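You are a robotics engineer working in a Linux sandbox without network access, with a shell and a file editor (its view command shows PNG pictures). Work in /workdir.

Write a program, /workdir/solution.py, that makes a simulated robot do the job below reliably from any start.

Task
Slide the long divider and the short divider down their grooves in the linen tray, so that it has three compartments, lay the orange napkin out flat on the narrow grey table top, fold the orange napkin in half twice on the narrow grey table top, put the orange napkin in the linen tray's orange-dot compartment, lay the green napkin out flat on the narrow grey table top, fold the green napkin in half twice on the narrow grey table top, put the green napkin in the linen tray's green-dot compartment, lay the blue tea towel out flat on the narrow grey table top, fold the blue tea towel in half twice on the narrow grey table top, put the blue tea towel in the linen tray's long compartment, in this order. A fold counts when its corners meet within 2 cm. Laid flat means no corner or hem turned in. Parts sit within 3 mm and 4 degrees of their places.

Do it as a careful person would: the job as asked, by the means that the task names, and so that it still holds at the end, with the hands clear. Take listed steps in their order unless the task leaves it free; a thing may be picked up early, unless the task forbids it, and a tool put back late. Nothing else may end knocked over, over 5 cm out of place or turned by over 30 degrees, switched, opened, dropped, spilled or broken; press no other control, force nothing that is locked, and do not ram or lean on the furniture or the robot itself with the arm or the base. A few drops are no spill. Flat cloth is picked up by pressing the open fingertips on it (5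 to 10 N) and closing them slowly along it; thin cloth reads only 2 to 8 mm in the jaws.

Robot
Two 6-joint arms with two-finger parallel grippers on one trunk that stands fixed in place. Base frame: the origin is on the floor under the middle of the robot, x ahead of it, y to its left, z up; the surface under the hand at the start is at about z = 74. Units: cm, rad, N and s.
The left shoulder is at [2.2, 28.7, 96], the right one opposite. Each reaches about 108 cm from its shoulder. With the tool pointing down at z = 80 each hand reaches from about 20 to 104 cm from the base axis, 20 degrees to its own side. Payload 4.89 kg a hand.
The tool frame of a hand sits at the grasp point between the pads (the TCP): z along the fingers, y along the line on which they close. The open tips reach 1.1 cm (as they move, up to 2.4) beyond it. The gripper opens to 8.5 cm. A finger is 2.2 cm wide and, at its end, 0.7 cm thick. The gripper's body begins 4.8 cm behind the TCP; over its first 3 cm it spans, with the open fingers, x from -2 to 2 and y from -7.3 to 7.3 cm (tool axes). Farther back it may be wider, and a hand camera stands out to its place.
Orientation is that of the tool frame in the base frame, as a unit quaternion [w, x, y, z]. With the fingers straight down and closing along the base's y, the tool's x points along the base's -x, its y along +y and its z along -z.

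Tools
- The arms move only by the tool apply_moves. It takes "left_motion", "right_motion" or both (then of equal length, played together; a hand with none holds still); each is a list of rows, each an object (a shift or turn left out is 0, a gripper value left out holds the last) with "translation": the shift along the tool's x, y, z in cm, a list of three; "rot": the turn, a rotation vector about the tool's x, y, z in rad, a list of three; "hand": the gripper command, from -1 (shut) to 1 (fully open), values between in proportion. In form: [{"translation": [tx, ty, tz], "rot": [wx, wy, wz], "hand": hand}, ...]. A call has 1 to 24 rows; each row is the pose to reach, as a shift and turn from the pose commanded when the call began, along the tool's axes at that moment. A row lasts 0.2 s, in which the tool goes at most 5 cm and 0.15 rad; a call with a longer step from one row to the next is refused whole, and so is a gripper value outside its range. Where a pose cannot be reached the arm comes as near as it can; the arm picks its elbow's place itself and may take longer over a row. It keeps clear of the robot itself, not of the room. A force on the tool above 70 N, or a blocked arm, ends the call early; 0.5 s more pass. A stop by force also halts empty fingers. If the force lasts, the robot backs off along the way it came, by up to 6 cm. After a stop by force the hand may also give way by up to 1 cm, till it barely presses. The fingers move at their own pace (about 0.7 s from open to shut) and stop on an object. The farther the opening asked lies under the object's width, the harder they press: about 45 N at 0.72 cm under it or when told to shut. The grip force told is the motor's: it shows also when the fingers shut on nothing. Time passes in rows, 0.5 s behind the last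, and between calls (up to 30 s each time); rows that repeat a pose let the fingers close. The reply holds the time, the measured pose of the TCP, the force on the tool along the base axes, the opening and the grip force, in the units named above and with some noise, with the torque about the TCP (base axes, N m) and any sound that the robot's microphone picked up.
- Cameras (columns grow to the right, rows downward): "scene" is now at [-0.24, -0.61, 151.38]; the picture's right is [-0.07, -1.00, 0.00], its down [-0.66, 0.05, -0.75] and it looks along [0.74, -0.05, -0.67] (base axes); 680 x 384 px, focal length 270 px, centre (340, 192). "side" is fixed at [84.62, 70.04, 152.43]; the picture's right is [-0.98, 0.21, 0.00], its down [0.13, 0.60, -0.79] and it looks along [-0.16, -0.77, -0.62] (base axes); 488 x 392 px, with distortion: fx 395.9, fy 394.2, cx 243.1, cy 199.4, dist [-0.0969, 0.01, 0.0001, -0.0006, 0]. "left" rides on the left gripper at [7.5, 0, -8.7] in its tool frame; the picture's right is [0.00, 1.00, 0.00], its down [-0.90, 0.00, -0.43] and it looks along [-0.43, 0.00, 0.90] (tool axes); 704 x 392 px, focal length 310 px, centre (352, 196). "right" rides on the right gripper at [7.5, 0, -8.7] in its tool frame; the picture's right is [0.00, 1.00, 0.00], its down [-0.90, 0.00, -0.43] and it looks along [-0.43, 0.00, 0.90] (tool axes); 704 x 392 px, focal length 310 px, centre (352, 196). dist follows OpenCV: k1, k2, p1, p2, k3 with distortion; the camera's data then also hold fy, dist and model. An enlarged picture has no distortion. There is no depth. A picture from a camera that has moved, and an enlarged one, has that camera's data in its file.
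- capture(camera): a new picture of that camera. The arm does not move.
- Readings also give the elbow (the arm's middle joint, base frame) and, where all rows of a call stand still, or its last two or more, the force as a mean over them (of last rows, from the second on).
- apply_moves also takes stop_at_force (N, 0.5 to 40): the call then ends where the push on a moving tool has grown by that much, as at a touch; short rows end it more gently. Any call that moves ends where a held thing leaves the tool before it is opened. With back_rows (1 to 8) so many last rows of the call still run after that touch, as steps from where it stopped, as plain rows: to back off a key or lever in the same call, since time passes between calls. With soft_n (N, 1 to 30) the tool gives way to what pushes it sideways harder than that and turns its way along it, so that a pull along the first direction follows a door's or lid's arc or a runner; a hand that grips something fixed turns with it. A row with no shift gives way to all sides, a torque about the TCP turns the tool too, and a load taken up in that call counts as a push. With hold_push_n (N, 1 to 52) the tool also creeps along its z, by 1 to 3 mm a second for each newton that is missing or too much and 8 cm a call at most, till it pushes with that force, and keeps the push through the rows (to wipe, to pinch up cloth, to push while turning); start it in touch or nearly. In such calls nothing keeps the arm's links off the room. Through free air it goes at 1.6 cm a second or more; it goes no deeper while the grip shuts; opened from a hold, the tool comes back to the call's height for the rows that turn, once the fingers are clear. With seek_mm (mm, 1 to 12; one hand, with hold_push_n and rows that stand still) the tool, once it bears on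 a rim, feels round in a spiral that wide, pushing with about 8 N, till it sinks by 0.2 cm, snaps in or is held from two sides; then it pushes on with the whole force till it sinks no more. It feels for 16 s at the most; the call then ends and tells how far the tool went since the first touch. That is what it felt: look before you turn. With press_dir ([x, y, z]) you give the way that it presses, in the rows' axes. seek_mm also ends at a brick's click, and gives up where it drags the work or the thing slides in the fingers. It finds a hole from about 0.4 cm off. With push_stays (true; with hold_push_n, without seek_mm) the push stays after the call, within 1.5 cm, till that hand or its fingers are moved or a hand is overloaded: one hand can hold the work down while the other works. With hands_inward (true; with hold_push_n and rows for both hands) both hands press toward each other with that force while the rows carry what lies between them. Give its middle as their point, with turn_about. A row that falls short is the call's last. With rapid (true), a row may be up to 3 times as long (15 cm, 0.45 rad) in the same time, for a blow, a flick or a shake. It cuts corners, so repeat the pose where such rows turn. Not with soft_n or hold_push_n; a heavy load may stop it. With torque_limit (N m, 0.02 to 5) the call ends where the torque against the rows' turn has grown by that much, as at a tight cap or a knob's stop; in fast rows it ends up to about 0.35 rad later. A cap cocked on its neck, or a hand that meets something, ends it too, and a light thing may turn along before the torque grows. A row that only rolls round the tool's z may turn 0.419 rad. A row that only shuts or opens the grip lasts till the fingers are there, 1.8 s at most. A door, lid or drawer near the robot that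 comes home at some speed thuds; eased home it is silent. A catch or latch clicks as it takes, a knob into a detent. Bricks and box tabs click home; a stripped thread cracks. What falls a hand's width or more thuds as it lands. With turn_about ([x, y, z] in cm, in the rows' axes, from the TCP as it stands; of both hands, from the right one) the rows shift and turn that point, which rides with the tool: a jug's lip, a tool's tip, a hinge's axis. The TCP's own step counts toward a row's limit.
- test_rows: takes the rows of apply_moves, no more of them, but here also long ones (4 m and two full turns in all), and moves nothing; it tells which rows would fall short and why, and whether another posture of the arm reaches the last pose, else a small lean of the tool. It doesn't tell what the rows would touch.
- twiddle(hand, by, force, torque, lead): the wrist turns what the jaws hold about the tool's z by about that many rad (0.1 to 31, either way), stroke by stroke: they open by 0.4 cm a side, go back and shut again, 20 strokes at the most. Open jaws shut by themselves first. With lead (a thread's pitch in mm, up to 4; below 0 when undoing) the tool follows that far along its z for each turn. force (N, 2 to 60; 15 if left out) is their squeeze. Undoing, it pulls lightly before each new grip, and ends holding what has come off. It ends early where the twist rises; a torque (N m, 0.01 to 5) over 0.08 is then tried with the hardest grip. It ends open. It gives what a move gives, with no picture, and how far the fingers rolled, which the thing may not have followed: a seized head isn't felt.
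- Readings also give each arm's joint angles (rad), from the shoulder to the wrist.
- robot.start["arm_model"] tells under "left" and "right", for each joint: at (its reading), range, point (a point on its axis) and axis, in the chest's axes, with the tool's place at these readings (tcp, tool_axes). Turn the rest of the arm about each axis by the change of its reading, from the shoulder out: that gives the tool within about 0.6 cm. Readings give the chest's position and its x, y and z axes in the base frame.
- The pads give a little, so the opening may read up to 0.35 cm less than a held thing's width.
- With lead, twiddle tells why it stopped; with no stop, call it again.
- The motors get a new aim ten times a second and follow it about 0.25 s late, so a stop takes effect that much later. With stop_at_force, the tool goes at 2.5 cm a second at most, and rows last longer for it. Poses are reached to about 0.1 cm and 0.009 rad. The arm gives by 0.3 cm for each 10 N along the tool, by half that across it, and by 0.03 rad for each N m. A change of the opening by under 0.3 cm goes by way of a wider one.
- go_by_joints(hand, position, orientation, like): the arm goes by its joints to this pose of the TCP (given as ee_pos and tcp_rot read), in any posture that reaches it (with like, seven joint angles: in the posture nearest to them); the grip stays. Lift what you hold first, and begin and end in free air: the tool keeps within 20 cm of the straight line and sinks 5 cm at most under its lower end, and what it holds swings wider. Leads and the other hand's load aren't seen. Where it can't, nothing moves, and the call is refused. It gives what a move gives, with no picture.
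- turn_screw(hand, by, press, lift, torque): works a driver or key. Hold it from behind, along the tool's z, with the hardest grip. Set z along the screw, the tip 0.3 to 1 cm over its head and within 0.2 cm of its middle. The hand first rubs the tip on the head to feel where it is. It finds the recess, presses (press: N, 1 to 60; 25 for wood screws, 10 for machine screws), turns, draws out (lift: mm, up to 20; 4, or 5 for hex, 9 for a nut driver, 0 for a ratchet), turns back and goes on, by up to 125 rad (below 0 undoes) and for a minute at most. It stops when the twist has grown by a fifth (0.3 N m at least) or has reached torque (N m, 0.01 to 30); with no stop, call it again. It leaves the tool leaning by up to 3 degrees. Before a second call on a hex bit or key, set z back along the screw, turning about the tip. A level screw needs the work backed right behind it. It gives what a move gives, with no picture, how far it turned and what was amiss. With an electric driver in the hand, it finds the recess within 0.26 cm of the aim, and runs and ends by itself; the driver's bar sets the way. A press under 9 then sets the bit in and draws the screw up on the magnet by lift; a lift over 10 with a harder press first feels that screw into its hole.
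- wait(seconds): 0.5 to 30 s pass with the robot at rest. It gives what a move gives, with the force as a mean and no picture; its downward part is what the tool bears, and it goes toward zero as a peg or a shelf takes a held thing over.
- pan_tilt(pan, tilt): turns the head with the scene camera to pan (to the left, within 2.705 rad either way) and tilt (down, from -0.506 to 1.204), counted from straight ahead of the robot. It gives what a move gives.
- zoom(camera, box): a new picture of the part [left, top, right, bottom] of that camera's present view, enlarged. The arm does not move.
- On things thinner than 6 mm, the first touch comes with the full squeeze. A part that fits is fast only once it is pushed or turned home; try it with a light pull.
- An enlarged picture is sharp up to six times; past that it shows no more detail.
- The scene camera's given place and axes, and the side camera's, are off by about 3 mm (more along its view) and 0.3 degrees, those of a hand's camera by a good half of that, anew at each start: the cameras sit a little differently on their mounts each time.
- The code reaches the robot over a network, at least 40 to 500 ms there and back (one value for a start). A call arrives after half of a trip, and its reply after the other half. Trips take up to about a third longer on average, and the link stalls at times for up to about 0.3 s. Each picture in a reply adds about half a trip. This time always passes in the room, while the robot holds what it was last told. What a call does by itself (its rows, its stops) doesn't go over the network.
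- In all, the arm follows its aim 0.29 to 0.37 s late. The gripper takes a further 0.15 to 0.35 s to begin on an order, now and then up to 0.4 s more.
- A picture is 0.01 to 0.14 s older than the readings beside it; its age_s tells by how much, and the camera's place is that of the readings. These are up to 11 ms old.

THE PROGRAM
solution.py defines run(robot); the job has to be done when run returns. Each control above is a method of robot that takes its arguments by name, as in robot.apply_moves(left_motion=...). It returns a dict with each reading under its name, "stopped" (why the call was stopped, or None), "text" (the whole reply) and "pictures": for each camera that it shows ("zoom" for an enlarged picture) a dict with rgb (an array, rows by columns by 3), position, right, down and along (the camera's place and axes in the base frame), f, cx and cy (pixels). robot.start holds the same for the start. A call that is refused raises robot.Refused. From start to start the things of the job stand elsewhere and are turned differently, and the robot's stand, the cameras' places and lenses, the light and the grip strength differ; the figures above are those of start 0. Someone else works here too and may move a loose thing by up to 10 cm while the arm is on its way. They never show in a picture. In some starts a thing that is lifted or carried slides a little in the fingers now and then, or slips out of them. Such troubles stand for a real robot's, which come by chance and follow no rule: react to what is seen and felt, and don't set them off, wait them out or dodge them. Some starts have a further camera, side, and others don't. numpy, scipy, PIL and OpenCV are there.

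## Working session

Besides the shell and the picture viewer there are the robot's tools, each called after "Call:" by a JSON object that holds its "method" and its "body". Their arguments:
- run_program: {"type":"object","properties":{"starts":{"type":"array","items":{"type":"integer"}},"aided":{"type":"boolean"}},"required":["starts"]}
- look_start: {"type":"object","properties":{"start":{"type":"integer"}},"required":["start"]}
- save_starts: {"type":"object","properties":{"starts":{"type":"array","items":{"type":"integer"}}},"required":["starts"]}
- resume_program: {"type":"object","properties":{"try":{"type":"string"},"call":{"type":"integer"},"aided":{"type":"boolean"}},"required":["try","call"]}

Start 0 reads:
clock: 0.0
left_ee_pos: [54.24, 14.17, 102.83]
left_tcp_rot: [0.0, 0.0, 1.0, 0.0]
left_contact_force: [0.6, 0.2, -0.8]
left_moment: [0.02, -0.01, -0.01]
left_finger_gap: 8.51
left_grip_force: 0.1
left_joint angles: [0.281, 0.152, 0.0, 1.703, 1.855, 1.571, 0.281]
left_elbow: [12.12, 39.77, 137.89]
right_ee_pos: [64.51, -39.18, 108.0]
right_tcp_rot: [0.0, 0.0, 1.0, -0.001]
right_contact_force: [0.6, -0.1, -0.3]
right_moment: [0.01, 0.01, 0.02]
right_finger_gap: 8.5
right_grip_force: 0.1
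right_joint angles: [-0.182, 0.195, 0.0, 1.517, 1.712, 1.573, -0.182]
right_elbow: [14.42, -42.84, 137.52]
chest position: [0.02, -0.01, 95.99]
chest axes: [[1.0, 0.0, 0.0], [0.0, 1.0, 0.0], [0.0, 0.0, 1.0]]
head pan, tilt: [-0.073, 0.728]
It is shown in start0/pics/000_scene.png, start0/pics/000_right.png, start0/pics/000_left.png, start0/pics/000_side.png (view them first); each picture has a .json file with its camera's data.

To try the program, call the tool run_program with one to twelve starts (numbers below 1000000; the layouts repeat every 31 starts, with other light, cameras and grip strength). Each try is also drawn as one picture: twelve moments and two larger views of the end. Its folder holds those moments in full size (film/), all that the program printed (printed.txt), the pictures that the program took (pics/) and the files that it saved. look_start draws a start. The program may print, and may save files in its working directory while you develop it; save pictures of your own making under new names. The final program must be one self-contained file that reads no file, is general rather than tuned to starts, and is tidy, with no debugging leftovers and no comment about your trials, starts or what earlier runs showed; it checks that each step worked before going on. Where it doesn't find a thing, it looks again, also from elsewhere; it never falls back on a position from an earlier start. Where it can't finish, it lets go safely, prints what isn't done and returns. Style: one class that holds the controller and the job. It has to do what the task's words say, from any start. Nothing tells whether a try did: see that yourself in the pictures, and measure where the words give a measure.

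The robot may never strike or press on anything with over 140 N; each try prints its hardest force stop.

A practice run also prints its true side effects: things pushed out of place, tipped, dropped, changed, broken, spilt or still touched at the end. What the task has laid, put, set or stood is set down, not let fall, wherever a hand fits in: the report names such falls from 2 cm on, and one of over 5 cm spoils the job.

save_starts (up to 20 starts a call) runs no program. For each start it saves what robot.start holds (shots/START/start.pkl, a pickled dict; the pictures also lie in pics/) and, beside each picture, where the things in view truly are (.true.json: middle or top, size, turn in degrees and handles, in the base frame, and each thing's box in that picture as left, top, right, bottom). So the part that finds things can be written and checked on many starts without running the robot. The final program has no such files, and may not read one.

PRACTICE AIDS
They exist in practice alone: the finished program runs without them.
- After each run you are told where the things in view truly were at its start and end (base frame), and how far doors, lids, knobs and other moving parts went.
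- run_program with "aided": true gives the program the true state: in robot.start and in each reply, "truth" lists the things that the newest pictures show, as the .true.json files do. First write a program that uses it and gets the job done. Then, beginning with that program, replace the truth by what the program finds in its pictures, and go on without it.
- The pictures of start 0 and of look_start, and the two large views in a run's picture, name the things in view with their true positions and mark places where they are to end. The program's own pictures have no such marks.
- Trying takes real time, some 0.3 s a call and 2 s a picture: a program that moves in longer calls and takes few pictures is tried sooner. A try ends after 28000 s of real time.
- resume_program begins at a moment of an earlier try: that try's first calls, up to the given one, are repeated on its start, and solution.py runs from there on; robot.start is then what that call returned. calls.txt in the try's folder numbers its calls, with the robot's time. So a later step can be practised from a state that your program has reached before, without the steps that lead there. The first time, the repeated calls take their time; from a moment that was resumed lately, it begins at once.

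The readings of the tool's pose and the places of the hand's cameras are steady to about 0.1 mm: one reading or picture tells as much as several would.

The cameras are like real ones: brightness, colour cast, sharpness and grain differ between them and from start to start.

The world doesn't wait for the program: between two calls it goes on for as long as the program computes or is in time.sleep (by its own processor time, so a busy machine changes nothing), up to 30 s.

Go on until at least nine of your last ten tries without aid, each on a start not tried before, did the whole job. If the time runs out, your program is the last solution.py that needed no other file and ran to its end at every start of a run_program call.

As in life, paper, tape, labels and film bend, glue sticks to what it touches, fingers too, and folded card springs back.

```bash
cd /workdir; ls -laR . | head -50; nproc; free -g; python3 -c "import numpy, scipy, cv2, PIL; print(numpy.__version__, scipy.__version__, cv2.__version__, PIL.__version__)"; python3 --version; pip list 2>/dev/null
```

```text
.:
total 16
drwxr-xr-x  4 agent agent 4096 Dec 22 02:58 .
drwxr-xr-x 22 root  root  4096 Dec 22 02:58 ..
drwxr-xr-x  2 agent agent 4096 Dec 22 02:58 pics
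drwxr-xr-x  3 agent agent 4096 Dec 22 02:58 start0

./pics:
total 8
drwxr-xr-x 2 agent agent 4096 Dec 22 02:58 .
drwxr-xr-x 4 agent agent 4096 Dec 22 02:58 ..

./start0:
total 12
drwxr-xr-x 3 agent agent 4096 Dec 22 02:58 .
drwxr-xr-x 4 agent agent 4096 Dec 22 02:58 ..
drwxr-xr-x 2 agent agent 4096 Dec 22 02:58 pics

./start0/pics:
total 1268
drwxr-xr-x 2 agent agent   4096 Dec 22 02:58 .
drwxr-xr-x 3 agent agent   4096 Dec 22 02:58 ..
-rw-r--r-- 1 agent agent    189 Jan  1  1970 000_left.json
-rw-r--r-- 1 agent agent 322629 Jan  1  1970 000_left.png
-rw-r--r-- 1 agent agent    195 Jan  1  1970 000_right.json
-rw-r--r-- 1 agent agent 365849 Jan  1  1970 000_right.png
-rw-r--r-- 1 agent agent    197 Jan  1  1970 000_scene.json
-rw-r--r-- 1 agent agent 331031 Jan  1  1970 000_scene.png
-rw-r--r-- 1 agent agent    272 Jan  1  1970 000_side.json
-rw-r--r-- 1 agent agent 246509 Jan  1  1970 000_side.png
2
               total        used        free      shared  buff/cache   available
Mem:               3           0           3           0           0           3
Swap:              0           0           0
2.3.5 1.16.1 4.12.0 12.3.0
Python 3.13.15
```

View /workdir/start0/pics/000_scene.png

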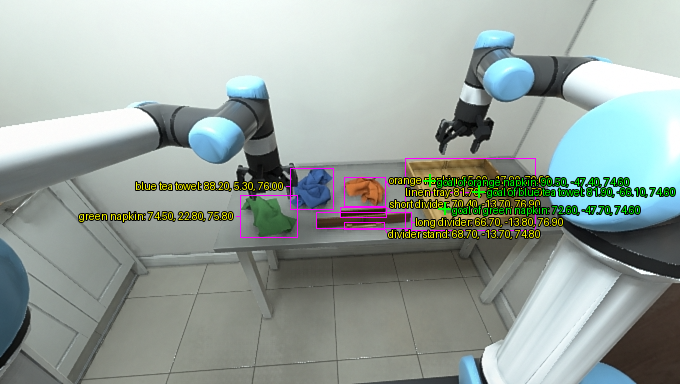

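View /workdir/start0/pics/000_side.png

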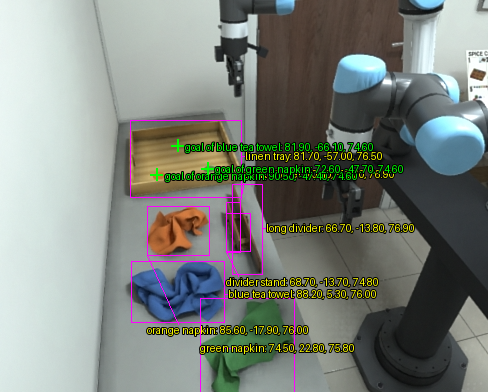

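View /workdir/start0/pics/000_left.png

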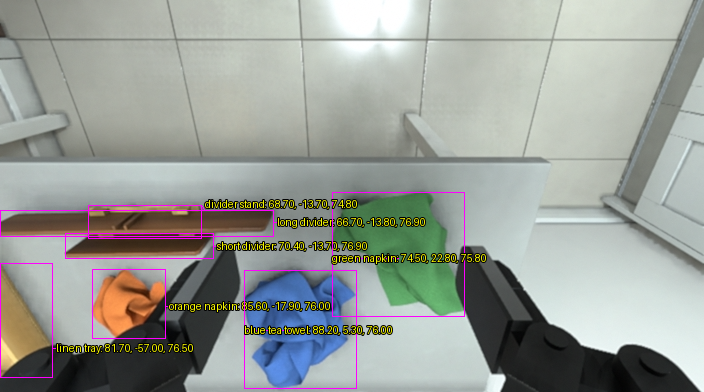

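View /workdir/start0/pics/000_right.png

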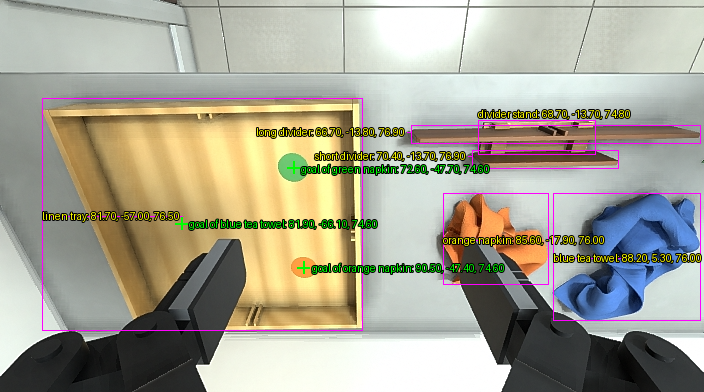

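Call:
{"method": "save_starts", "body": {"starts": [0,1,2,3,4,5,6,7,8,9,10,11,12,13,14,15,16,17,18,19]}}

```text
shots/0: start.pkl, pics/000_scene.true.json, pics/000_right.true.json, pics/000_left.true.json, pics/000_side.true.json
shots/1: start.pkl, pics/000_scene.true.json, pics/000_right.true.json, pics/000_left.true.json, pics/000_side.true.json
shots/2: start.pkl, pics/000_scene.true.json, pics/000_right.true.json, pics/000_left.true.json, pics/000_side.true.json
shots/3: start.pkl, pics/000_scene.true.json, pics/000_right.true.json, pics/000_left.true.json, pics/000_side.true.json
shots/4: start.pkl, pics/000_scene.true.json, pics/000_right.true.json, pics/000_left.true.json, pics/000_side.true.json
shots/5: start.pkl, pics/000_scene.true.json, pics/000_right.true.json, pics/000_left.true.json, pics/000_side.true.json
shots/6: start.pkl, pics/000_scene.true.json, pics/000_right.true.json, pics/000_left.true.json, pics/000_side.true.json
shots/7: start.pkl, pics/000_scene.true.json, pics/000_right.true.json, pics/000_left.true.json, pics/000_side.true.json
shots/8: start.pkl, pics/000_scene.true.json, pics/000_right.true.json, pics/000_left.true.json, pics/000_side.true.json
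shots/9: start.pkl, pics/000_scene.true.json, pics/000_right.true.json, pics/000_left.true.json, pics/000_side.true.json
shots/10: start.pkl, pics/000_scene.true.json, pics/000_right.true.json, pics/000_left.true.json, pics/000_side.true.json
shots/11: start.pkl, pics/000_scene.true.json, pics/000_right.true.json, pics/000_left.true.json, pics/000_side.true.json
shots/12: start.pkl, pics/000_scene.true.json, pics/000_right.true.json, pics/000_left.true.json, pics/000_side.true.json
shots/13: start.pkl, pics/000_scene.true.json, pics/000_right.true.json, pics/000_left.true.json, pics/000_side.true.json
shots/14: start.pkl, pics/000_scene.true.json, pics/000_right.true.json, pics/000_left.true.json, pics/000_side.true.json
shots/15: start.pkl, pics/000_scene.true.json, pics/000_right.true.json, pics/000_left.true.json, pics/000_side.true.json
shots/16: start.pkl, pics/000_scene.true.json, pics/000_right.true.json, pics/000_left.true.json, pics/000_side.true.json
shots/17: start.pkl, pics/000_scene.true.json, pics/000_right.true.json, pics/000_left.true.json, pics/000_side.true.json
shots/18: start.pkl, pics/000_scene.true.json, pics/000_right.true.json, pics/000_left.true.json, pics/000_side.true.json
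shots/19: start.pkl, pics/000_scene.true.json, pics/000_right.true.json, pics/000_left.true.json, pics/000_side.true.json
```

```bash
cd /workdir; cat start0/pics/*.json; ls -R shots | head -40
```

```text
{"position": [46.7, 14.18, 111.6], "right": [-0.0002, 1.0, 0.0003], "down": [0.9027, -0.0, 0.4304], "along": [0.4304, 0.0004, -0.9027], "f": 310.1, "cx": 352.0, "cy": 196.0, "age_s": 0.073}{"position": [57.0, -39.18, 116.73], "right": [-0.0001, 1.0, -0.0013], "down": [0.9025, 0.0006, 0.4306], "along": [0.4306, -0.0012, -0.9025], "f": 310.1, "cx": 352.0, "cy": 196.0, "age_s": 0.083}{"position": [-0.24, -0.61, 151.38], "right": [-0.0725, -0.9974, 0.0], "down": [-0.6636, 0.0482, -0.7465], "along": [0.7446, -0.0541, -0.6654], "f": 270.3, "cx": 340.0, "cy": 192.0, "age_s": 0.095}{"position": [84.62, 70.04, 152.43], "right": [-0.9781, 0.208, 0.0], "down": [0.1281, 0.6024, -0.7879], "along": [-0.1639, -0.7706, -0.6159], "f": 395.9, "cx": 243.1, "cy": 199.4, "fy": 394.2, "dist": [-0.0969, 0.01, 0.0001, -0.0006, 0], "model": "radial", "age_s": 0.084}shots:
0
1
10
11
12
13
14
15
16
17
18
19
2
3
4
5
6
7
8
9

shots/0:
pics
start.pkl

shots/0/pics:
000_left.json
000_left.png
000_left.true.json
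000_right.json
000_right.png
000_right.true.json
000_scene.json
000_scene.png
000_scene.true.json
000_side.json
000_side.png
000_side.true.json
```

Call:
{"method": "save_starts", "body": {"starts": [20,21,22,23,24,25,26,27,28,29,30]}}

```text
shots/20: start.pkl, pics/000_scene.true.json, pics/000_right.true.json, pics/000_left.true.json, pics/000_side.true.json
shots/21: start.pkl, pics/000_scene.true.json, pics/000_right.true.json, pics/000_left.true.json, pics/000_side.true.json
shots/22: start.pkl, pics/000_scene.true.json, pics/000_right.true.json, pics/000_left.true.json, pics/000_side.true.json
shots/23: start.pkl, pics/000_scene.true.json, pics/000_right.true.json, pics/000_left.true.json, pics/000_side.true.json
shots/24: start.pkl, pics/000_scene.true.json, pics/000_right.true.json, pics/000_left.true.json, pics/000_side.true.json
shots/25: start.pkl, pics/000_scene.true.json, pics/000_right.true.json, pics/000_left.true.json, pics/000_side.true.json
shots/26: start.pkl, pics/000_scene.true.json, pics/000_right.true.json, pics/000_left.true.json, pics/000_side.true.json
shots/27: start.pkl, pics/000_scene.true.json, pics/000_right.true.json, pics/000_left.true.json, pics/000_side.true.json
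shots/28: start.pkl, pics/000_scene.true.json, pics/000_right.true.json, pics/000_left.true.json, pics/000_side.true.json
shots/29: start.pkl, pics/000_scene.true.json, pics/000_right.true.json, pics/000_left.true.json, pics/000_side.true.json
shots/30: start.pkl, pics/000_scene.true.json, pics/000_right.true.json, pics/000_left.true.json, pics/000_side.true.json
```

```bash
cd /workdir; cat shots/0/pics/000_scene.true.json; echo; python3 -c "
import pickle
d=pickle.load(open('shots/0/start.pkl','rb'))
for k,v in d.items():
    if k=='pictures':
        for c,p in v.items(): print(c,{a:(b.shape if a=='rgb' else b) for a,b in p.items()})
    else: print(k,repr(v))
"
```

```text
{"time_s": 0.0, "things": [{"name": "linen tray", "centre": [81.7, -57.0, 76.5], "size": [38.0, 36.8, 5.0], "yaw": -89.0, "tilt": 0, "foot_top_z": [74.0, 79.0], "box": [405, 158, 535, 230]}, {"name": "long divider", "centre": [66.7, -13.8, 76.9], "size": [1.2, 35.0, 4.8], "yaw": 1.0, "tilt": 0, "foot_top_z": [74.5, 79.3], "box": [316, 212, 411, 228]}, {"name": "short divider", "centre": [70.4, -13.7, 76.9], "size": [0.6, 17.3, 4.8], "yaw": 1.0, "tilt": 0, "foot_top_z": [74.5, 79.3], "box": [340, 207, 386, 217]}, {"name": "orange napkin", "centre": [85.6, -17.9, 76.0], "corners": [[91.8, -8.8, 74.6], [79.3, -14.9, 74.1], [78.8, -23.3, 74.8], [93.7, -21.4, 74.7]], "top_z": 79.4, "box": [344, 177, 385, 206]}, {"name": "narrow grey table top", "top": [83.3, -27.0, 74.0], "size": [132.0, 44.6], "yaw": -90.0}, {"name": "linen tray's orange-dot compartment", "top": [90.5, -47.4, 74.6], "size": [17.5, 17.3], "yaw": -89.0}, {"name": "green napkin", "centre": [74.5, 22.8, 75.8], "corners": [[78.6, 34.3, 74.1], [64.0, 24.1, 74.1], [72.0, 11.4, 74.1], [84.4, 20.6, 74.1]], "top_z": 80.1, "box": [240, 195, 297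, 237]}, {"name": "linen tray's green-dot compartment", "top": [72.6, -47.7, 74.6], "size": [17.5, 17.3], "yaw": -89.0}, {"name": "blue tea towel", "centre": [88.2, 5.3, 76.0], "corners": [[78.4, 12.4, 74.9], [78.5, 0.8, 77.1], [96.5, -3.5, 74.1], [93.7, 11.6, 74.8]], "top_z": 79.9, "box": [290, 168, 333, 209]}, {"name": "linen tray's long compartment", "top": [81.9, -66.1, 74.6], "size": [18.3, 35.2], "yaw": -89.0}, {"name": "divider stand", "centre": [68.7, -13.7, 74.8], "size": [5.4, 15.0, 1.7], "yaw": 1.0, "tilt": 0, "foot_top_z": [74.0, 75.7], "box": [344, 222, 384, 229]}]}
stopped None
text 'clock: 0.0\nleft_ee_pos: [54.24, 14.17, 102.83]\nleft_tcp_rot: [0.0, 0.0, 1.0, 0.0]\nleft_contact_force: [0.6, 0.2, -0.8]\nleft_moment: [0.02, -0.01, -0.01]\nleft_finger_gap: 8.51\nleft_grip_force: 0.1\nleft_joint angles: [0.281, 0.152, 0.0, 1.703, 1.855, 1.571, 0.281]\nleft_elbow: [12.12, 39.77, 137.89]\nright_ee_pos: [64.51, -39.18, 108.0]\nright_tcp_rot: [0.0, 0.0, 1.0, -0.001]\nright_contact_force: [0.6, -0.1, -0.3]\nright_moment: [0.01, 0.01, 0.02]\nright_finger_gap: 8.5\nright_grip_force: 0.1\nright_joint angles: [-0.182, 0.195, 0.0, 1.517, 1.712, 1.573, -0.182]\nright_elbow: [14.42, -42.84, 137.52]\nchest position: [0.02, -0.01, 95.99]\nchest axes: [[1.0, 0.0, 0.0], [0.0, 1.0, 0.0], [0.0, 0.0, 1.0]]\nhead pan, tilt: [-0.073, 0.728]'
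clock 0.0
left_ee_pos [54.24, 14.17, 102.83]
left_tcp_rot [0.0, 0.0, 1.0, 0.0]
left_contact_force [0.6, 0.2, -0.8]
left_moment [0.02, -0.01, -0.01]
left_finger_gap 8.51
left_grip_force 0.1
left_joint angles [0.281, 0.152, 0.0, 1.703, 1.855, 1.571, 0.281]
left_elbow [12.12, 39.77, 137.89]
right_ee_pos [64.51, -39.18, 108.0]
right_tcp_rot [0.0, 0.0, 1.0, -0.001]
right_contact_force [0.6, -0.1, -0.3]
right_moment [0.01, 0.01, 0.02]
right_finger_gap 8.5
right_grip_force 0.1
right_joint angles [-0.182, 0.195, 0.0, 1.517, 1.712, 1.573, -0.182]
right_elbow [14.42, -42.84, 137.52]
chest position [0.02, -0.01, 95.99]
chest axes [[1.0, 0.0, 0.0], [0.0, 1.0, 0.0], [0.0, 0.0, 1.0]]
head pan, tilt [-0.073, 0.728]
scene {'position': array([ -0.24,  -0.61, 151.38]), 'right': array([-0.0725, -0.9974,  0.    ]), 'down': array([-0.6636,  0.0482, -0.7465]), 'along': array([ 0.7446, -0.0541, -0.6654]), 'f': 270.3, 'cx': 340.0, 'cy': 192.0, 'age_s': 0.095, 'rgb': (384, 680, 3)}
right {'position': array([ 57.  , -39.18, 116.73]), 'right': array([-1.0e-04,  1.0e+00, -1.3e-03]), 'down': array([9.025e-01, 6.000e-04, 4.306e-01]), 'along': array([ 0.4306, -0.0012, -0.9025]), 'f': 310.1, 'cx': 352.0, 'cy': 196.0, 'age_s': 0.083, 'rgb': (392, 704, 3)}
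left {'position': array([ 46.7 ,  14.18, 111.6 ]), 'right': array([-2.e-04,  1.e+00,  3.e-04]), 'down': array([ 0.9027, -0.    ,  0.4304]), 'along': array([ 4.304e-01,  4.000e-04, -9.027e-01]), 'f': 310.1, 'cx': 352.0, 'cy': 196.0, 'age_s': 0.073, 'rgb': (392, 704, 3)}
side {'position': array([ 84.62,  70.04, 152.43]), 'right': array([-0.9781,  0.208 ,  0.    ]), 'down': array([ 0.1281,  0.6024, -0.7879]), 'along': array([-0.1639, -0.7706, -0.6159]), 'f': 395.9, 'cx': 243.1, 'cy': 199.4, 'fy': 394.2, 'dist': array([-0.0969,  0.01  ,  0.0001, -0.0006,  0.    ]), 'model': 'radial', 'age_s': 0.084, 'rgb': (392, 488, 3)}
arm_model {'left': {'at': [0.28047, 0.15184, 0.0, 1.70309, 1.85528, 1.57062, 0.28065], 'range': [[-2.96706, 2.96706], [-1.65806, 1.95477], [0.0, 0.0], [0.03491, 2.86234], [-1.15192, 4.76475], [-2.96706, 2.96706], [-3.05433, 3.05433]], 'point': [[6.0, 42.0, 0.0], [2.18, 28.74, 0.0], [2.18, 28.74, 0.0], [11.98, 39.55, 42.01], [48.14, 29.13, 31.02], [44.63, 16.93, 31.02], [54.24, 14.16, 21.03]], 'axis': [[0.0, 0.0, -1.0], [0.2768, 0.9609, 0.0], [0.0, 0.0, 0.0], [0.2768, 0.9609, 0.0], [-0.2768, -0.9609, 0.0], [0.9609, -0.2768, 0.0003], [-0.0002, 0.0003, 1.0]], 'slides': [False, False, False, False, False, False, False], 'tcp': [54.24, 14.15, 6.82], 'tool_axes': [[-1.0, -0.0002, -0.0002], [-0.0002, 1.0, -0.0003], [0.0002, -0.0003, -1.0]]}, 'right': {'at': [-0.18169, 0.19478, 0.0, 1.51634, 1.71182, 1.57237, -0.18186], 'range': [[-2.96706, 2.96706], [-1.65806, 1.95477], [0.0, 0.0], [0.03491, 2.86234], [-1.15192, 4.76475], [-2.96706, 2.96706], [-3.05433, 3.05433]], 'point': [[6.0, -42.0, 0.0], [8.49, -28.43, 0.0], [8.49, -28.43, 0.0], [14.22, -42.8, 41.7], [52.4, -49.81, 36.21], [54.69, -37.32, 36.21], [64.53, -39.15, 26.22]], 'axis': [[0.0, 0.0, 1.0], [0.1807, 0.9835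, 0.0], [0.0, 0.0, 0.0], [0.1807, 0.9835, 0.0], [-0.1807, -0.9835, 0.0], [-0.9835, 0.1807, -0.0006], [0.0003, -0.0016, -1.0]], 'slides': [False, False, False, False, False, False, False], 'tcp': [64.53, -39.17, 12.01], 'tool_axes': [[-1.0, -0.0003, -0.0003], [-0.0003, 1.0, -0.0016], [0.0003, -0.0016, -1.0]]}}
```

```bash
cd /workdir; mkdir -p dev; cat > dev/survey.py <<'E'
import json,glob,pickle,numpy as np
for s in range(31):
    th={}
    for f in glob.glob(f'shots/{s}/pics/*.true.json'):
        for t in json.load(open(f))['things']: th[t['name']]=t
    d=pickle.load(open(f'shots/{s}/start.pkl','rb'))
    print('---',s,list(d['pictures']),d['left_ee_pos'],d['right_ee_pos'],d['head pan, tilt'],d['pictures']['scene']['position'],d['pictures']['scene']['f'],d['pictures']['left']['f'],d['pictures']['right']['f'])
    for n,t in th.items():
        print('  ',n,t.get('centre',t.get('top')),t.get('size',''),t.get('yaw',''),t.get('top_z',''))
E
python3 dev/survey.py | head -200
```

```text
--- 0 ['scene', 'right', 'left', 'side'] [54.24, 14.17, 102.83] [64.51, -39.18, 108.0] [-0.073, 0.728] [ -0.24  -0.61 151.38] 270.3 310.1 310.1
   linen tray [81.7, -57.0, 76.5] [38.0, 36.8, 5.0] -89.0 
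   long divider [66.7, -13.8, 76.9] [1.2, 35.0, 4.8] 1.0 
   short divider [70.4, -13.7, 76.9] [0.6, 17.3, 4.8] 1.0 
   orange napkin [85.6, -17.9, 76.0]   79.4
   narrow grey table top [83.3, -27.0, 74.0] [132.0, 44.6] -90.0 
   linen tray's orange-dot compartment [90.5, -47.4, 74.6] [17.5, 17.3] -89.0 
   green napkin [74.5, 22.8, 75.8]   80.1
   linen tray's green-dot compartment [72.6, -47.7, 74.6] [17.5, 17.3] -89.0 
   blue tea towel [88.2, 5.3, 76.0]   79.9
   linen tray's long compartment [81.9, -66.1, 74.6] [18.3, 35.2] -89.0 
   divider stand [68.7, -13.7, 74.8] [5.4, 15.0, 1.7] 1.0 
--- 1 ['scene', 'right', 'left', 'side'] [63.3, 5.56, 100.25] [34.21, -69.17, 106.27] [-0.131, 0.74] [ -0.35  -1.09 151.27] 277.3 310.1 310.1
   linen tray [83.5, -62.6, 76.5] [38.0, 36.8, 5.0] 96.0 
   long divider [67.0, -8.7, 76.9] [1.2, 35.0, 4.8] -1.0 
   short divider [70.7, -8.8, 76.9] [0.6, 17.3, 4.8] -1.0 
   orange napkin [81.4, -20.6, 75.9]   79.3
   narrow grey table top [83.3, -27.0, 74.0] [132.0, 44.6] -90.0 
   linen tray's orange-dot compartment [75.5, -72.9, 74.6] [17.5, 17.3] 96.0 
   green napkin [74.5, 22.8, 75.8]   80.1
   linen tray's green-dot compartment [93.3, -71.1, 74.6] [17.5, 17.3] 96.0 
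   blue tea towel [88.2, 5.3, 76.0]   79.9
   linen tray's long compartment [82.6, -53.6, 74.6] [18.3, 35.2] 96.0 
   divider stand [69.0, -8.8, 74.8] [5.4, 15.0, 1.7] -1.0 
   door [5.0, -97.2, 99.9]   
--- 2 ['scene', 'right', 'left', 'side'] [54.15, 14.49, 103.93] [62.77, -37.42, 103.52] [-0.15, 0.771] [ -0.49  -1.23 151.03] 300.8 310.1 310.1
   linen tray [82.7, -57.8, 76.5] [38.0, 36.8, 5.0] -90.0 
   long divider [64.6, -12.7, 76.9] [1.2, 35.0, 4.8] 1.0 
   short divider [68.3, -12.6, 76.9] [0.6, 17.3, 4.8] 1.0 
   orange napkin [83.9, -18.2, 75.7]   78.8
   narrow grey table top [83.3, -27.0, 74.0] [132.0, 44.6] -90.0 
   linen tray's orange-dot compartment [91.6, -48.3, 74.6] [17.5, 17.3] -90.0 
   green napkin [74.5, 22.8, 75.8]   80.1
   linen tray's green-dot compartment [73.7, -48.4, 74.6] [17.5, 17.3] -90.0 
   blue tea towel [88.2, 5.3, 76.0]   79.9
   linen tray's long compartment [82.7, -66.8, 74.6] [18.3, 35.2] -90.0 
   divider stand [66.6, -12.7, 74.8] [5.4, 15.0, 1.7] 1.0 
--- 3 ['scene', 'right', 'left', 'side'] [64.34, 6.63, 99.35] [44.74, -41.07, 102.7] [-0.178, 0.754] [ -0.46  -1.47 151.16] 307.0 310.1 310.1
   linen tray [82.7, -62.4, 76.5] [38.0, 36.8, 5.0] 81.0 
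   long divider [70.4, -7.8, 76.9] [1.2, 35.0, 4.8] -5.0 
   short divider [74.1, -8.1, 76.9] [0.6, 17.3, 4.8] -5.0 
   orange napkin [82.8, -18.2, 76.0]   79.7
   narrow grey table top [83.3, -27.0, 74.0] [132.0, 44.6] -90.0 
   linen tray's orange-dot compartment [72.4, -70.3, 74.6] [17.5, 17.3] 81.0 
   green napkin [74.5, 22.8, 75.8]   80.1
   linen tray's green-dot compartment [90.1, -73.1, 74.6] [17.5, 17.3] 81.0 
   blue tea towel [88.2, 5.3, 76.0]   79.9
   linen tray's long compartment [84.1, -53.4, 74.6] [18.3, 35.2] 81.0 
   divider stand [72.4, -8.0, 74.8] [5.4, 15.0, 1.7] -5.0 
--- 4 ['scene', 'right', 'left', 'side'] [55.78, 5.37, 104.59] [68.27, -42.28, 102.12] [-0.072, 0.74] [ -0.29  -0.59 151.28] 253.1 310.1 310.1
   linen tray [81.3, -57.6, 76.5] [38.0, 36.8, 5.0] -89.0 
   long divider [66.3, -10.3, 76.9] [1.2, 35.0, 4.8] -13.0 
   short divider [69.9, -11.1, 76.9] [0.6, 17.3, 4.8] -13.0 
   orange napkin [87.8, -17.8, 76.0]   80.5
   narrow grey table top [83.3, -27.0, 74.0] [132.0, 44.6] -90.0 
   linen tray's orange-dot compartment [90.1, -48.0, 74.6] [17.5, 17.3] -89.0 
   green napkin [74.5, 22.8, 75.8]   80.1
   linen tray's green-dot compartment [72.2, -48.2, 74.6] [17.5, 17.3] -89.0 
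   blue tea towel [88.2, 5.3, 76.0]   79.9
   linen tray's long compartment [81.4, -66.6, 74.6] [18.3, 35.2] -89.0 
   divider stand [68.3, -10.7, 74.8] [5.4, 15.0, 1.7] -13.0 
--- 5 ['scene', 'right', 'left', 'side'] [64.44, 5.55, 99.54] [43.85, -40.24, 104.14] [-0.148, 0.756] [ -0.43  -1.22 151.15] 232.3 310.1 310.1
   linen tray [82.3, -64.7, 76.5] [38.0, 36.8, 5.0] -95.0 
   long divider [67.4, -23.4, 76.9] [1.2, 35.0, 4.8] 0.0 
   short divider [71.1, -23.4, 76.9] [0.6, 17.3, 4.8] 0.0 
   orange napkin [81.1, -32.7, 76.0]   79.9
   narrow grey table top [83.3, -32.0, 74.0] [132.0, 44.6] -90.0 
   linen tray's orange-dot compartment [92.0, -56.1, 74.6] [17.5, 17.3] -95.0 
   green napkin [74.5, 17.8, 75.8]   80.1
   linen tray's green-dot compartment [74.2, -54.5, 74.6] [17.5, 17.3] -95.0 
   blue tea towel [88.2, 0.3, 76.0]   79.9
   linen tray's long compartment [81.5, -73.7, 74.6] [18.3, 35.2] -95.0 
   divider stand [69.4, -23.4, 74.8] [5.4, 15.0, 1.7] 0.0 
--- 6 ['scene', 'right', 'left', 'side'] [55.17, 9.85, 103.61] [53.7, -42.92, 105.39] [-0.131, 0.737] [ -0.32  -1.09 151.32] 259.4 310.1 310.1
   linen tray [84.8, -63.9, 76.5] [38.0, 36.8, 5.0] -99.0 
   long divider [70.0, -11.7, 76.9] [1.2, 35.0, 4.8] 8.0 
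   short divider [73.6, -11.2, 76.9] [0.6, 17.3, 4.8] 8.0 
   orange napkin [83.1, -22.5, 75.9]   79.9
   narrow grey table top [83.3, -32.0, 74.0] [132.0, 44.6] -90.0 
   linen tray's orange-dot compartment [95.2, -56.0, 74.6] [17.5, 17.3] -99.0 
   green napkin [74.5, 17.8, 75.8]   80.1
   linen tray's green-dot compartment [77.5, -53.1, 74.6] [17.5, 17.3] -99.0 
   blue tea towel [88.2, 0.3, 76.0]   79.9
   linen tray's long compartment [83.3, -72.8, 74.6] [18.3, 35.2] -99.0 
   divider stand [71.9, -11.4, 74.8] [5.4, 15.0, 1.7] 8.0 
--- 7 ['scene', 'right', 'left', 'side'] [55.79, 5.19, 103.94] [36.61, -69.01, 107.5] [-0.091, 0.74] [ -0.3   -0.76 151.28] 257.2 310.1 310.1
   linen tray [81.9, -59.8, 76.5] [38.0, 36.8, 5.0] -86.0 
   long divider [69.3, -10.2, 76.9] [1.2, 35.0, 4.8] -4.0 
   short divider [73.0, -10.4, 76.9] [0.6, 17.3, 4.8] -4.0 
   orange napkin [80.6, -20.8, 75.9]   80.1
   narrow grey table top [83.3, -27.0, 74.0] [132.0, 44.6] -90.0 
   linen tray's orange-dot compartment [90.1, -49.8, 74.6] [17.5, 17.3] -86.0 
   green napkin [74.5, 22.8, 75.8]   80.1
   linen tray's green-dot compartment [72.3, -51.0, 74.6] [17.5, 17.3] -86.0 
   blue tea towel [88.2, 5.3, 76.0]   79.9
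   linen tray's long compartment [82.5, -68.9, 74.6] [18.3, 35.2] -86.0 
   divider stand [71.3, -10.3, 74.8] [5.4, 15.0, 1.7] -4.0 
   door [5.0, -97.2, 99.9]   
--- 8 ['scene', 'right', 'left', 'side'] [54.9, 11.25, 101.48] [52.91, -36.75, 105.67] [-0.096, 0.752] [ -0.36  -0.79 151.17] 279.8 310.1 310.1
   linen tray [81.3, -58.1, 76.5] [38.0, 36.8, 5.0] -91.0 
   long divider [67.2, -8.1, 76.9] [1.2, 35.0, 4.8] 15.0 
   short divider [70.8, -7.2, 76.9] [0.6, 17.3, 4.8] 15.0 
   orange napkin [87.3, -16.0, 76.0]   79.5
   narrow grey table top [83.3, -27.0, 74.0] [132.0, 44.6] -90.0 
   linen tray's orange-dot compartment [90.4, -48.8, 74.6] [17.5, 17.3] -91.0 
   green napkin [74.5, 22.8, 75.8]   80.1
   linen tray's green-dot compartment [72.5, -48.6, 74.6] [17.5, 17.3] -91.0 
   blue tea towel [88.2, 5.3, 76.0]   79.9
   linen tray's long compartment [81.2, -67.2, 74.6] [18.3, 35.2] -91.0 
   divider stand [69.1, -7.6, 74.8] [5.4, 15.0, 1.7] 15.0 
--- 9 ['scene', 'right', 'left', 'side'] [55.22, 9.66, 108.59] [35.79, -69.07, 103.98] [-0.049, 0.778] [ -0.45  -0.4  150.96] 274.7 310.1 310.1
   linen tray [82.6, -56.0, 76.5] [38.0, 36.8, 5.0] -90.0 
   long divider [61.2, -33.3, 76.4] [1.2, 35.0, 4.8] -3.0 
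   short divider [68.4, -16.0, 76.9] [0.6, 17.3, 4.8] 0.0 
   orange napkin [83.7, -21.7, 76.1]   80.2
   narrow grey table top [83.3, -27.0, 74.0] [132.0, 44.6] -90.0 
   linen tray's orange-dot compartment [91.5, -46.5, 74.6] [17.5, 17.3] -90.0 
   green napkin [74.5, 22.8, 75.8]   80.1
   linen tray's green-dot compartment [73.6, -46.5, 74.6] [17.5, 17.3] -90.0 
   blue tea towel [88.2, 5.3, 76.0]   79.9
   linen tray's long compartment [82.6, -65.0, 74.6] [18.3, 35.2] -90.0 
   door [5.0, -97.2, 99.9]   
   divider stand [66.7, -16.0, 74.8] [5.4, 15.0, 1.7] 0.0 
--- 10 ['scene', 'right', 'left', 'side'] [54.42, 13.48, 107.76] [47.13, -40.9, 104.5] [-0.072, 0.73] [ -0.25  -0.59 151.36] 234.8 310.1 310.1
   linen tray [83.2, -55.7, 76.5] [38.0, 36.8, 5.0] 92.0 
   long divider [65.7, -9.3, 76.9] [1.2, 35.0, 4.8] -3.0 
   short divider [69.4, -9.5, 76.9] [0.6, 17.3, 4.8] -3.0 
   orange napkin [87.9, -16.7, 75.9]   80.0
   narrow grey table top [83.3, -27.0, 74.0] [132.0, 44.6] -90.0 
   linen tray's orange-dot compartment [74.6, -65.5, 74.6] [17.5, 17.3] 92.0 
   green napkin [74.5, 22.8, 75.8]   80.1
   linen tray's green-dot compartment [92.5, -64.8, 74.6] [17.5, 17.3] 92.0 
   blue tea towel [88.2, 5.3, 76.0]   79.9
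   linen tray's long compartment [82.8, -46.7, 74.6] [18.3, 35.2] 92.0 
   divider stand [67.7, -9.4, 74.8] [5.4, 15.0, 1.7] -3.0 
--- 11 ['scene', 'right', 'left', 'side'] [55.87, 4.68, 104.99] [51.91, -42.83, 109.31] [-0.183, 0.763] [ -0.51  -1.5  151.09] 289.2 310.1 310.1
   linen tray [83.8, -66.3, 76.5] [38.0, 36.8, 5.0] -6.0 
   long divider [65.1, -16.9, 76.9] [1.2, 35.0, 4.8] -2.0 
   short divider [68.8, -17.1, 76.9] [0.6, 17.3, 4.8] -2.0 
   orange napkin [90.2, -26.9, 76.0]   80.2
   narrow grey table top [83.3, -32.0, 74.0] [132.0, 44.6] -90.0 
   linen tray's orange-dot compartment [75.3, -56.4, 74.6] [17.5, 17.3] -6.0 
   green napkin [74.5, 17.8, 75.8]   80.1
   linen tray's green-dot compartment [73.4, -74.2, 74.6] [17.5, 17.3] -6.0 
   blue tea towel [88.2, 0.3, 76.0]   79.9
   linen tray's long compartment [92.8, -67.3, 74.6] [18.3, 35.2] -6.0 
   divider stand [67.1, -17.0, 74.8] [5.4, 15.0, 1.7] -2.0 
--- 12 ['scene', 'right', 'left', 'side'] [56.01, 2.11, 108.88] [47.37, -52.58, 101.56] [-0.178, 0.759] [ -0.48  -1.46 151.12] 254.5 310.1 310.1
   linen tray [84.5, -72.0, 76.5] [38.0, 36.8, 5.0] -80.0 
   long divider [67.1, -21.0, 76.9] [1.2, 35.0, 4.8] -5.0 
   short divider [70.8, -21.4, 76.9] [0.6, 17.3, 4.8] -5.0 
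   orange napkin [89.3, -28.2, 75.9]   79.6
   narrow grey table top [83.3, -37.0, 74.0] [132.0, 44.6] -90.0 
   linen tray's orange-dot compartment [91.7, -61.1, 74.6] [17.5, 17.3] -80.0 
   green napkin [74.5, 12.8, 75.8]   80.1
   linen tray's green-dot compartment [74.1, -64.2, 74.6] [17.5, 17.3] -80.0 
   blue tea towel [88.2, -4.7, 76.0]   79.9
   linen tray's long compartment [86.1, -80.9, 74.6] [18.3, 35.2] -80.0 
   divider stand [69.1, -21.2, 74.8] [5.4, 15.0, 1.7] -5.0 
--- 13 ['scene', 'right', 'left', 'side'] [55.78, 5.46, 106.32] [59.79, -46.15, 104.27] [-0.106, 0.745] [ -0.34  -0.88 151.23] 250.3 310.1 310.1
   linen tray [82.3, -59.2, 76.5] [38.0, 36.8, 5.0] -91.0 
   long divider [68.9, -8.9, 76.9] [1.2, 35.0, 4.8] -12.0 
   short divider [72.5, -9.6, 76.9] [0.6, 17.3, 4.8] -12.0 
   orange napkin [90.7, -20.1, 75.9]   79.6
   narrow grey table top [83.3, -27.0, 74.0] [132.0, 44.6] -90.0 
   linen tray's orange-dot compartment [91.4, -49.9, 74.6] [17.5, 17.3] -91.0 
   green napkin [74.5, 22.8, 75.8]   80.1
   linen tray's green-dot compartment [73.5, -49.6, 74.6] [17.5, 17.3] -91.0 
   blue tea towel [88.2, 5.3, 76.0]   79.9
   linen tray's long compartment [82.1, -68.3, 74.6] [18.3, 35.2] -91.0 
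   divider stand [70.8, -9.3, 74.8] [5.4, 15.0, 1.7] -12.0 
--- 14 ['scene', 'right', 'left', 'side'] [55.39, 8.46, 106.58] [57.65, -43.25, 108.29] [-0.108, 0.756] [ -0.38  -0.89 151.14] 256.9 310.1 310.1
   linen tray [83.1, -60.2, 76.5] [38.0, 36.8, 5.0] -174.0 
   long divider [66.5, -19.1, 76.9] [1.2, 35.0, 4.8] -7.0 
   short divider [70.2, -19.6, 76.9] [0.6, 17.3, 4.8] -7.0 
   orange napkin [82.4, -20.7, 75.9]   79.4
   narrow grey table top [83.3, -27.0, 74.0] [132.0, 44.6] -90.0 
   linen tray's orange-dot compartment [93.4, -68.1, 74.6] [17.5, 17.3] -174.0 
   green napkin [74.5, 22.8, 75.8]   80.1
   linen tray's green-dot compartment [91.7, -50.3, 74.6] [17.5, 17.3] -174.0 
   blue tea towel [88.2, 5.3, 76.0]   79.9
   linen tray's long compartment [74.1, -61.1, 74.6] [18.3, 35.2] -174.0 
   divider stand [68.5, -19.4, 74.8] [5.4, 15.0, 1.7] -7.0 
--- 15 ['scene', 'right', 'left', 'side'] [64.23, 7.58, 99.05] [59.28, -48.53, 108.94] [-0.258, 0.77] [ -0.67  -2.09 151.03] 297.1 310.1 310.1
   linen tray [82.8, -67.0, 76.5] [38.0, 36.8, 5.0] 82.0 
   long divider [67.2, -24.5, 76.9] [1.2, 35.0, 4.8] -2.0 
   short divider [70.9, -24.6, 76.9] [0.6, 17.3, 4.8] -2.0 
   orange napkin [88.0, -28.8, 76.0]   79.5
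   narrow grey table top [83.3, -37.0, 74.0] [132.0, 44.6] -90.0 
   linen tray's orange-dot compartment [72.6, -75.1, 74.6] [17.5, 17.3] 82.0 
   green napkin [74.5, 12.8, 75.8]   80.1
   linen tray's green-dot compartment [90.4, -77.5, 74.6] [17.5, 17.3] 82.0 
   blue tea towel [88.2, -4.7, 76.0]   79.9
   linen tray's long compartment [84.0, -58.0, 74.6] [18.3, 35.2] 82.0 
   divider stand [69.2, -24.6, 74.8] [5.4, 15.0, 1.7] -2.0 
--- 16 ['scene', 'right', 'left', 'side'] [59.59, 13.76, 101.9] [60.57, -49.51, 104.21] [-0.08, 0.737] [ -0.27  -0.66 151.31] 241.6 310.1 310.1
   linen tray [82.5, -59.1, 76.5] [38.0, 36.8, 5.0] -94.0 
   long divider [66.5, -14.3, 76.9] [1.2, 35.0, 4.8] -2.0 
   short divider [70.2, -14.4, 76.9] [0.6, 17.3, 4.8] -2.0 
   orange napkin [83.2, -17.8, 75.9]   79.1Traceback (most recent call last):
  File "/workdir/dev/survey.py", line 9, in <module>
    print('  ',n,t.get('centre',t.get('top')),t.get('size',''),t.get('yaw',''),t.get('top_z',''))
    ~~~~~^^^^^^^^^^^^^^^^^^^^^^^^^^^^^^^^^^^^^^^^^^^^^^^^^^^^^^^^^^^^^^^^^^^^^^^^^^^^^^^^^^^^^^^^
BrokenPipeError: [Errno 32] Broken pipe
```

```bash
cd /workdir; cat > dev/mont.py <<'E'
import sys,cv2,numpy as np
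def mont(files,out,cols,scale=1.0,labels=None):
    ims=[cv2.imread(f) if isinstance(f,str) else f for f in files]
    h=max(i.shape[0] for i in ims); w=max(i.shape[1] for i in ims)
    rows=(len(ims)+cols-1)//cols
    M=np.zeros((rows*h,cols*w,3),np.uint8)
    for k,i in enumerate(ims):
        i=i.copy()
        if labels: cv2.putText(i,str(labels[k]),(5,22),0,0.7,(0,0,255),2)
        M[k//cols*h:k//cols*h+i.shape[0],k%cols*w:k%cols*w+i.shape[1]]=i
    if scale!=1: M=cv2.resize(M,None,fx=scale,fy=scale,interpolation=cv2.INTER_AREA)
    cv2.imwrite(out,M)
if __name__=='__main__':
    mont(sys.argv[4:],sys.argv[1],int(sys.argv[2]),float(sys.argv[3]),[f.split('/')[-1][:-4] for f in sys.argv[4:]])
E
python3 -c "
import sys; sys.path.insert(0,'dev')
from mont import *
mont([f'shots/{s}/pics/000_scene.png' for s in range(12)],'dev/m1.png',3,0.95,list(range(12)))
"
```

```text
(no output)
```

```bash
cd /workdir; cat > dev/survey.py <<'E'
import json,glob,pickle,numpy as np
for s in range(31):
    th={}
    for f in glob.glob(f'shots/{s}/pics/*.true.json'):
        for t in json.load(open(f))['things']: th[t['name']]=t
    d=pickle.load(open(f'shots/{s}/start.pkl','rb'))
    def g(n):
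        t=th.get(n)
        if not t: return None
        return (*t.get('centre',t.get('top'))[:2],t.get('yaw',''))
    print(s,len(d['pictures']),'tab',g('narrow grey table top')[:2],'tray',g('linen tray'),'L',g('long divider'),'S',g('short divider'),'O',g('orange napkin')[:2],'G',g('green napkin')[:2],'B',g('blue tea towel')[:2], [n for n in th if 'door' in n])
E
python3 dev/survey.py
```

```text
0 4 tab (83.3, -27.0) tray (81.7, -57.0, -89.0) L (66.7, -13.8, 1.0) S (70.4, -13.7, 1.0) O (85.6, -17.9) G (74.5, 22.8) B (88.2, 5.3) []
1 4 tab (83.3, -27.0) tray (83.5, -62.6, 96.0) L (67.0, -8.7, -1.0) S (70.7, -8.8, -1.0) O (81.4, -20.6) G (74.5, 22.8) B (88.2, 5.3) ['door']
2 4 tab (83.3, -27.0) tray (82.7, -57.8, -90.0) L (64.6, -12.7, 1.0) S (68.3, -12.6, 1.0) O (83.9, -18.2) G (74.5, 22.8) B (88.2, 5.3) []
3 4 tab (83.3, -27.0) tray (82.7, -62.4, 81.0) L (70.4, -7.8, -5.0) S (74.1, -8.1, -5.0) O (82.8, -18.2) G (74.5, 22.8) B (88.2, 5.3) []
4 4 tab (83.3, -27.0) tray (81.3, -57.6, -89.0) L (66.3, -10.3, -13.0) S (69.9, -11.1, -13.0) O (87.8, -17.8) G (74.5, 22.8) B (88.2, 5.3) []
5 4 tab (83.3, -32.0) tray (82.3, -64.7, -95.0) L (67.4, -23.4, 0.0) S (71.1, -23.4, 0.0) O (81.1, -32.7) G (74.5, 17.8) B (88.2, 0.3) []
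6 4 tab (83.3, -32.0) tray (84.8, -63.9, -99.0) L (70.0, -11.7, 8.0) S (73.6, -11.2, 8.0) O (83.1, -22.5) G (74.5, 17.8) B (88.2, 0.3) []
7 4 tab (83.3, -27.0) tray (81.9, -59.8, -86.0) L (69.3, -10.2, -4.0) S (73.0, -10.4, -4.0) O (80.6, -20.8) G (74.5, 22.8) B (88.2, 5.3) ['door']
8 4 tab (83.3, -27.0) tray (81.3, -58.1, -91.0) L (67.2, -8.1, 15.0) S (70.8, -7.2, 15.0) O (87.3, -16.0) G (74.5, 22.8) B (88.2, 5.3) []
9 4 tab (83.3, -27.0) tray (82.6, -56.0, -90.0) L (61.2, -33.3, -3.0) S (68.4, -16.0, 0.0) O (83.7, -21.7) G (74.5, 22.8) B (88.2, 5.3) ['door']
10 4 tab (83.3, -27.0) tray (83.2, -55.7, 92.0) L (65.7, -9.3, -3.0) S (69.4, -9.5, -3.0) O (87.9, -16.7) G (74.5, 22.8) B (88.2, 5.3) []
11 4 tab (83.3, -32.0) tray (83.8, -66.3, -6.0) L (65.1, -16.9, -2.0) S (68.8, -17.1, -2.0) O (90.2, -26.9) G (74.5, 17.8) B (88.2, 0.3) []
12 4 tab (83.3, -37.0) tray (84.5, -72.0, -80.0) L (67.1, -21.0, -5.0) S (70.8, -21.4, -5.0) O (89.3, -28.2) G (74.5, 12.8) B (88.2, -4.7) []
13 4 tab (83.3, -27.0) tray (82.3, -59.2, -91.0) L (68.9, -8.9, -12.0) S (72.5, -9.6, -12.0) O (90.7, -20.1) G (74.5, 22.8) B (88.2, 5.3) []
14 4 tab (83.3, -27.0) tray (83.1, -60.2, -174.0) L (66.5, -19.1, -7.0) S (70.2, -19.6, -7.0) O (82.4, -20.7) G (74.5, 22.8) B (88.2, 5.3) []
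15 4 tab (83.3, -37.0) tray (82.8, -67.0, 82.0) L (67.2, -24.5, -2.0) S (70.9, -24.6, -2.0) O (88.0, -28.8) G (74.5, 12.8) B (88.2, -4.7) []
16 4 tab (83.3, -27.0) tray (82.5, -59.1, -94.0) L (66.5, -14.3, -2.0) S (70.2, -14.4, -2.0) O (83.2, -17.8) G (74.5, 22.8) B (88.2, 5.3) []
17 4 tab (83.3, -27.0) tray (81.8, -58.0, -87.0) L (64.6, -15.4, 6.0) S (68.3, -15.1, 6.0) O (86.5, -22.8) G (74.5, 22.8) B (88.2, 5.3) []
18 4 tab (83.3, -27.0) tray (84.6, -55.6, -92.0) L (62.9, -22.3, 2.0) S (66.6, -22.2, 2.0) O (84.9, -18.3) G (74.5, 22.8) B (88.2, 5.3) []
19 4 tab (83.3, -27.0) tray (85.8, -57.3, -89.0) L (67.2, -8.3, -14.0) S (70.8, -9.2, -14.0) O (87.1, -20.8) G (74.5, 22.8) B (88.2, 5.3) []
20 4 tab (83.3, -27.0) tray (81.7, -56.9, 89.0) L (65.7, -17.9, -6.0) S (69.4, -18.3, -6.0) O (86.1, -21.6) G (74.5, 22.8) B (88.2, 5.3) []
21 4 tab (83.3, -27.0) tray (83.2, -60.3, 7.0) L (67.3, -16.1, -6.0) S (70.9, -16.5, -6.0) O (86.1, -17.5) G (74.5, 22.8) B (88.2, 5.3) []
22 4 tab (83.3, -32.0) tray (82.8, -65.2, -91.0) L (64.6, -21.6, -4.0) S (68.3, -21.9, -4.0) O (85.2, -28.3) G (74.5, 17.8) B (88.2, 0.3) []
23 4 tab (83.3, -27.0) tray (82.8, -58.3, 172.0) L (67.4, -11.1, 1.0) S (71.1, -11.0, 1.0) O (86.5, -19.5) G (74.5, 22.8) B (88.2, 5.3) ['door']
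24 4 tab (83.3, -37.0) tray (80.9, -72.8, -90.0) L (64.1, -32.9, 0.0) S (67.8, -33.0, 0.0) O (86.5, -28.1) G (74.5, 12.8) B (88.2, -4.7) ['door']
25 4 tab (83.3, -27.0) tray (84.0, -57.9, -85.0) L (65.8, -17.1, -3.0) S (69.5, -17.3, -3.0) O (85.2, -20.0) G (74.5, 22.8) B (88.2, 5.3) []
26 4 tab (83.3, -27.0) tray (83.2, -59.5, -88.0) L (70.7, -9.2, -1.0) S (74.4, -9.3, -1.0) O (85.4, -25.7) G (74.5, 22.8) B (88.2, 5.3) []
27 4 tab (83.3, -27.0) tray (85.8, -59.2, -91.0) L (66.8, -18.2, 11.0) S (70.4, -17.5, 11.0) O (82.9, -29.0) G (74.5, 22.8) B (88.2, 5.3) ['door']
28 4 tab (83.3, -27.0) tray (82.6, -56.3, -83.0) L (66.7, -9.5, 5.0) S (70.3, -9.2, 5.0) O (85.4, -21.6) G (74.5, 22.8) B (88.2, 5.3) []
29 4 tab (83.3, -32.0) tray (83.0, -63.5, -93.0) L (64.2, -22.7, -4.0) S (67.8, -23.0, -4.0) O (84.0, -23.6) G (74.5, 17.8) B (88.2, 0.3) []
30 4 tab (83.3, -27.0) tray (82.9, -55.8, -87.0) L (66.5, -8.2, -1.0) S (70.2, -8.2, -1.0) O (87.3, -16.2) G (74.5, 22.8) B (88.2, 5.3) []
```

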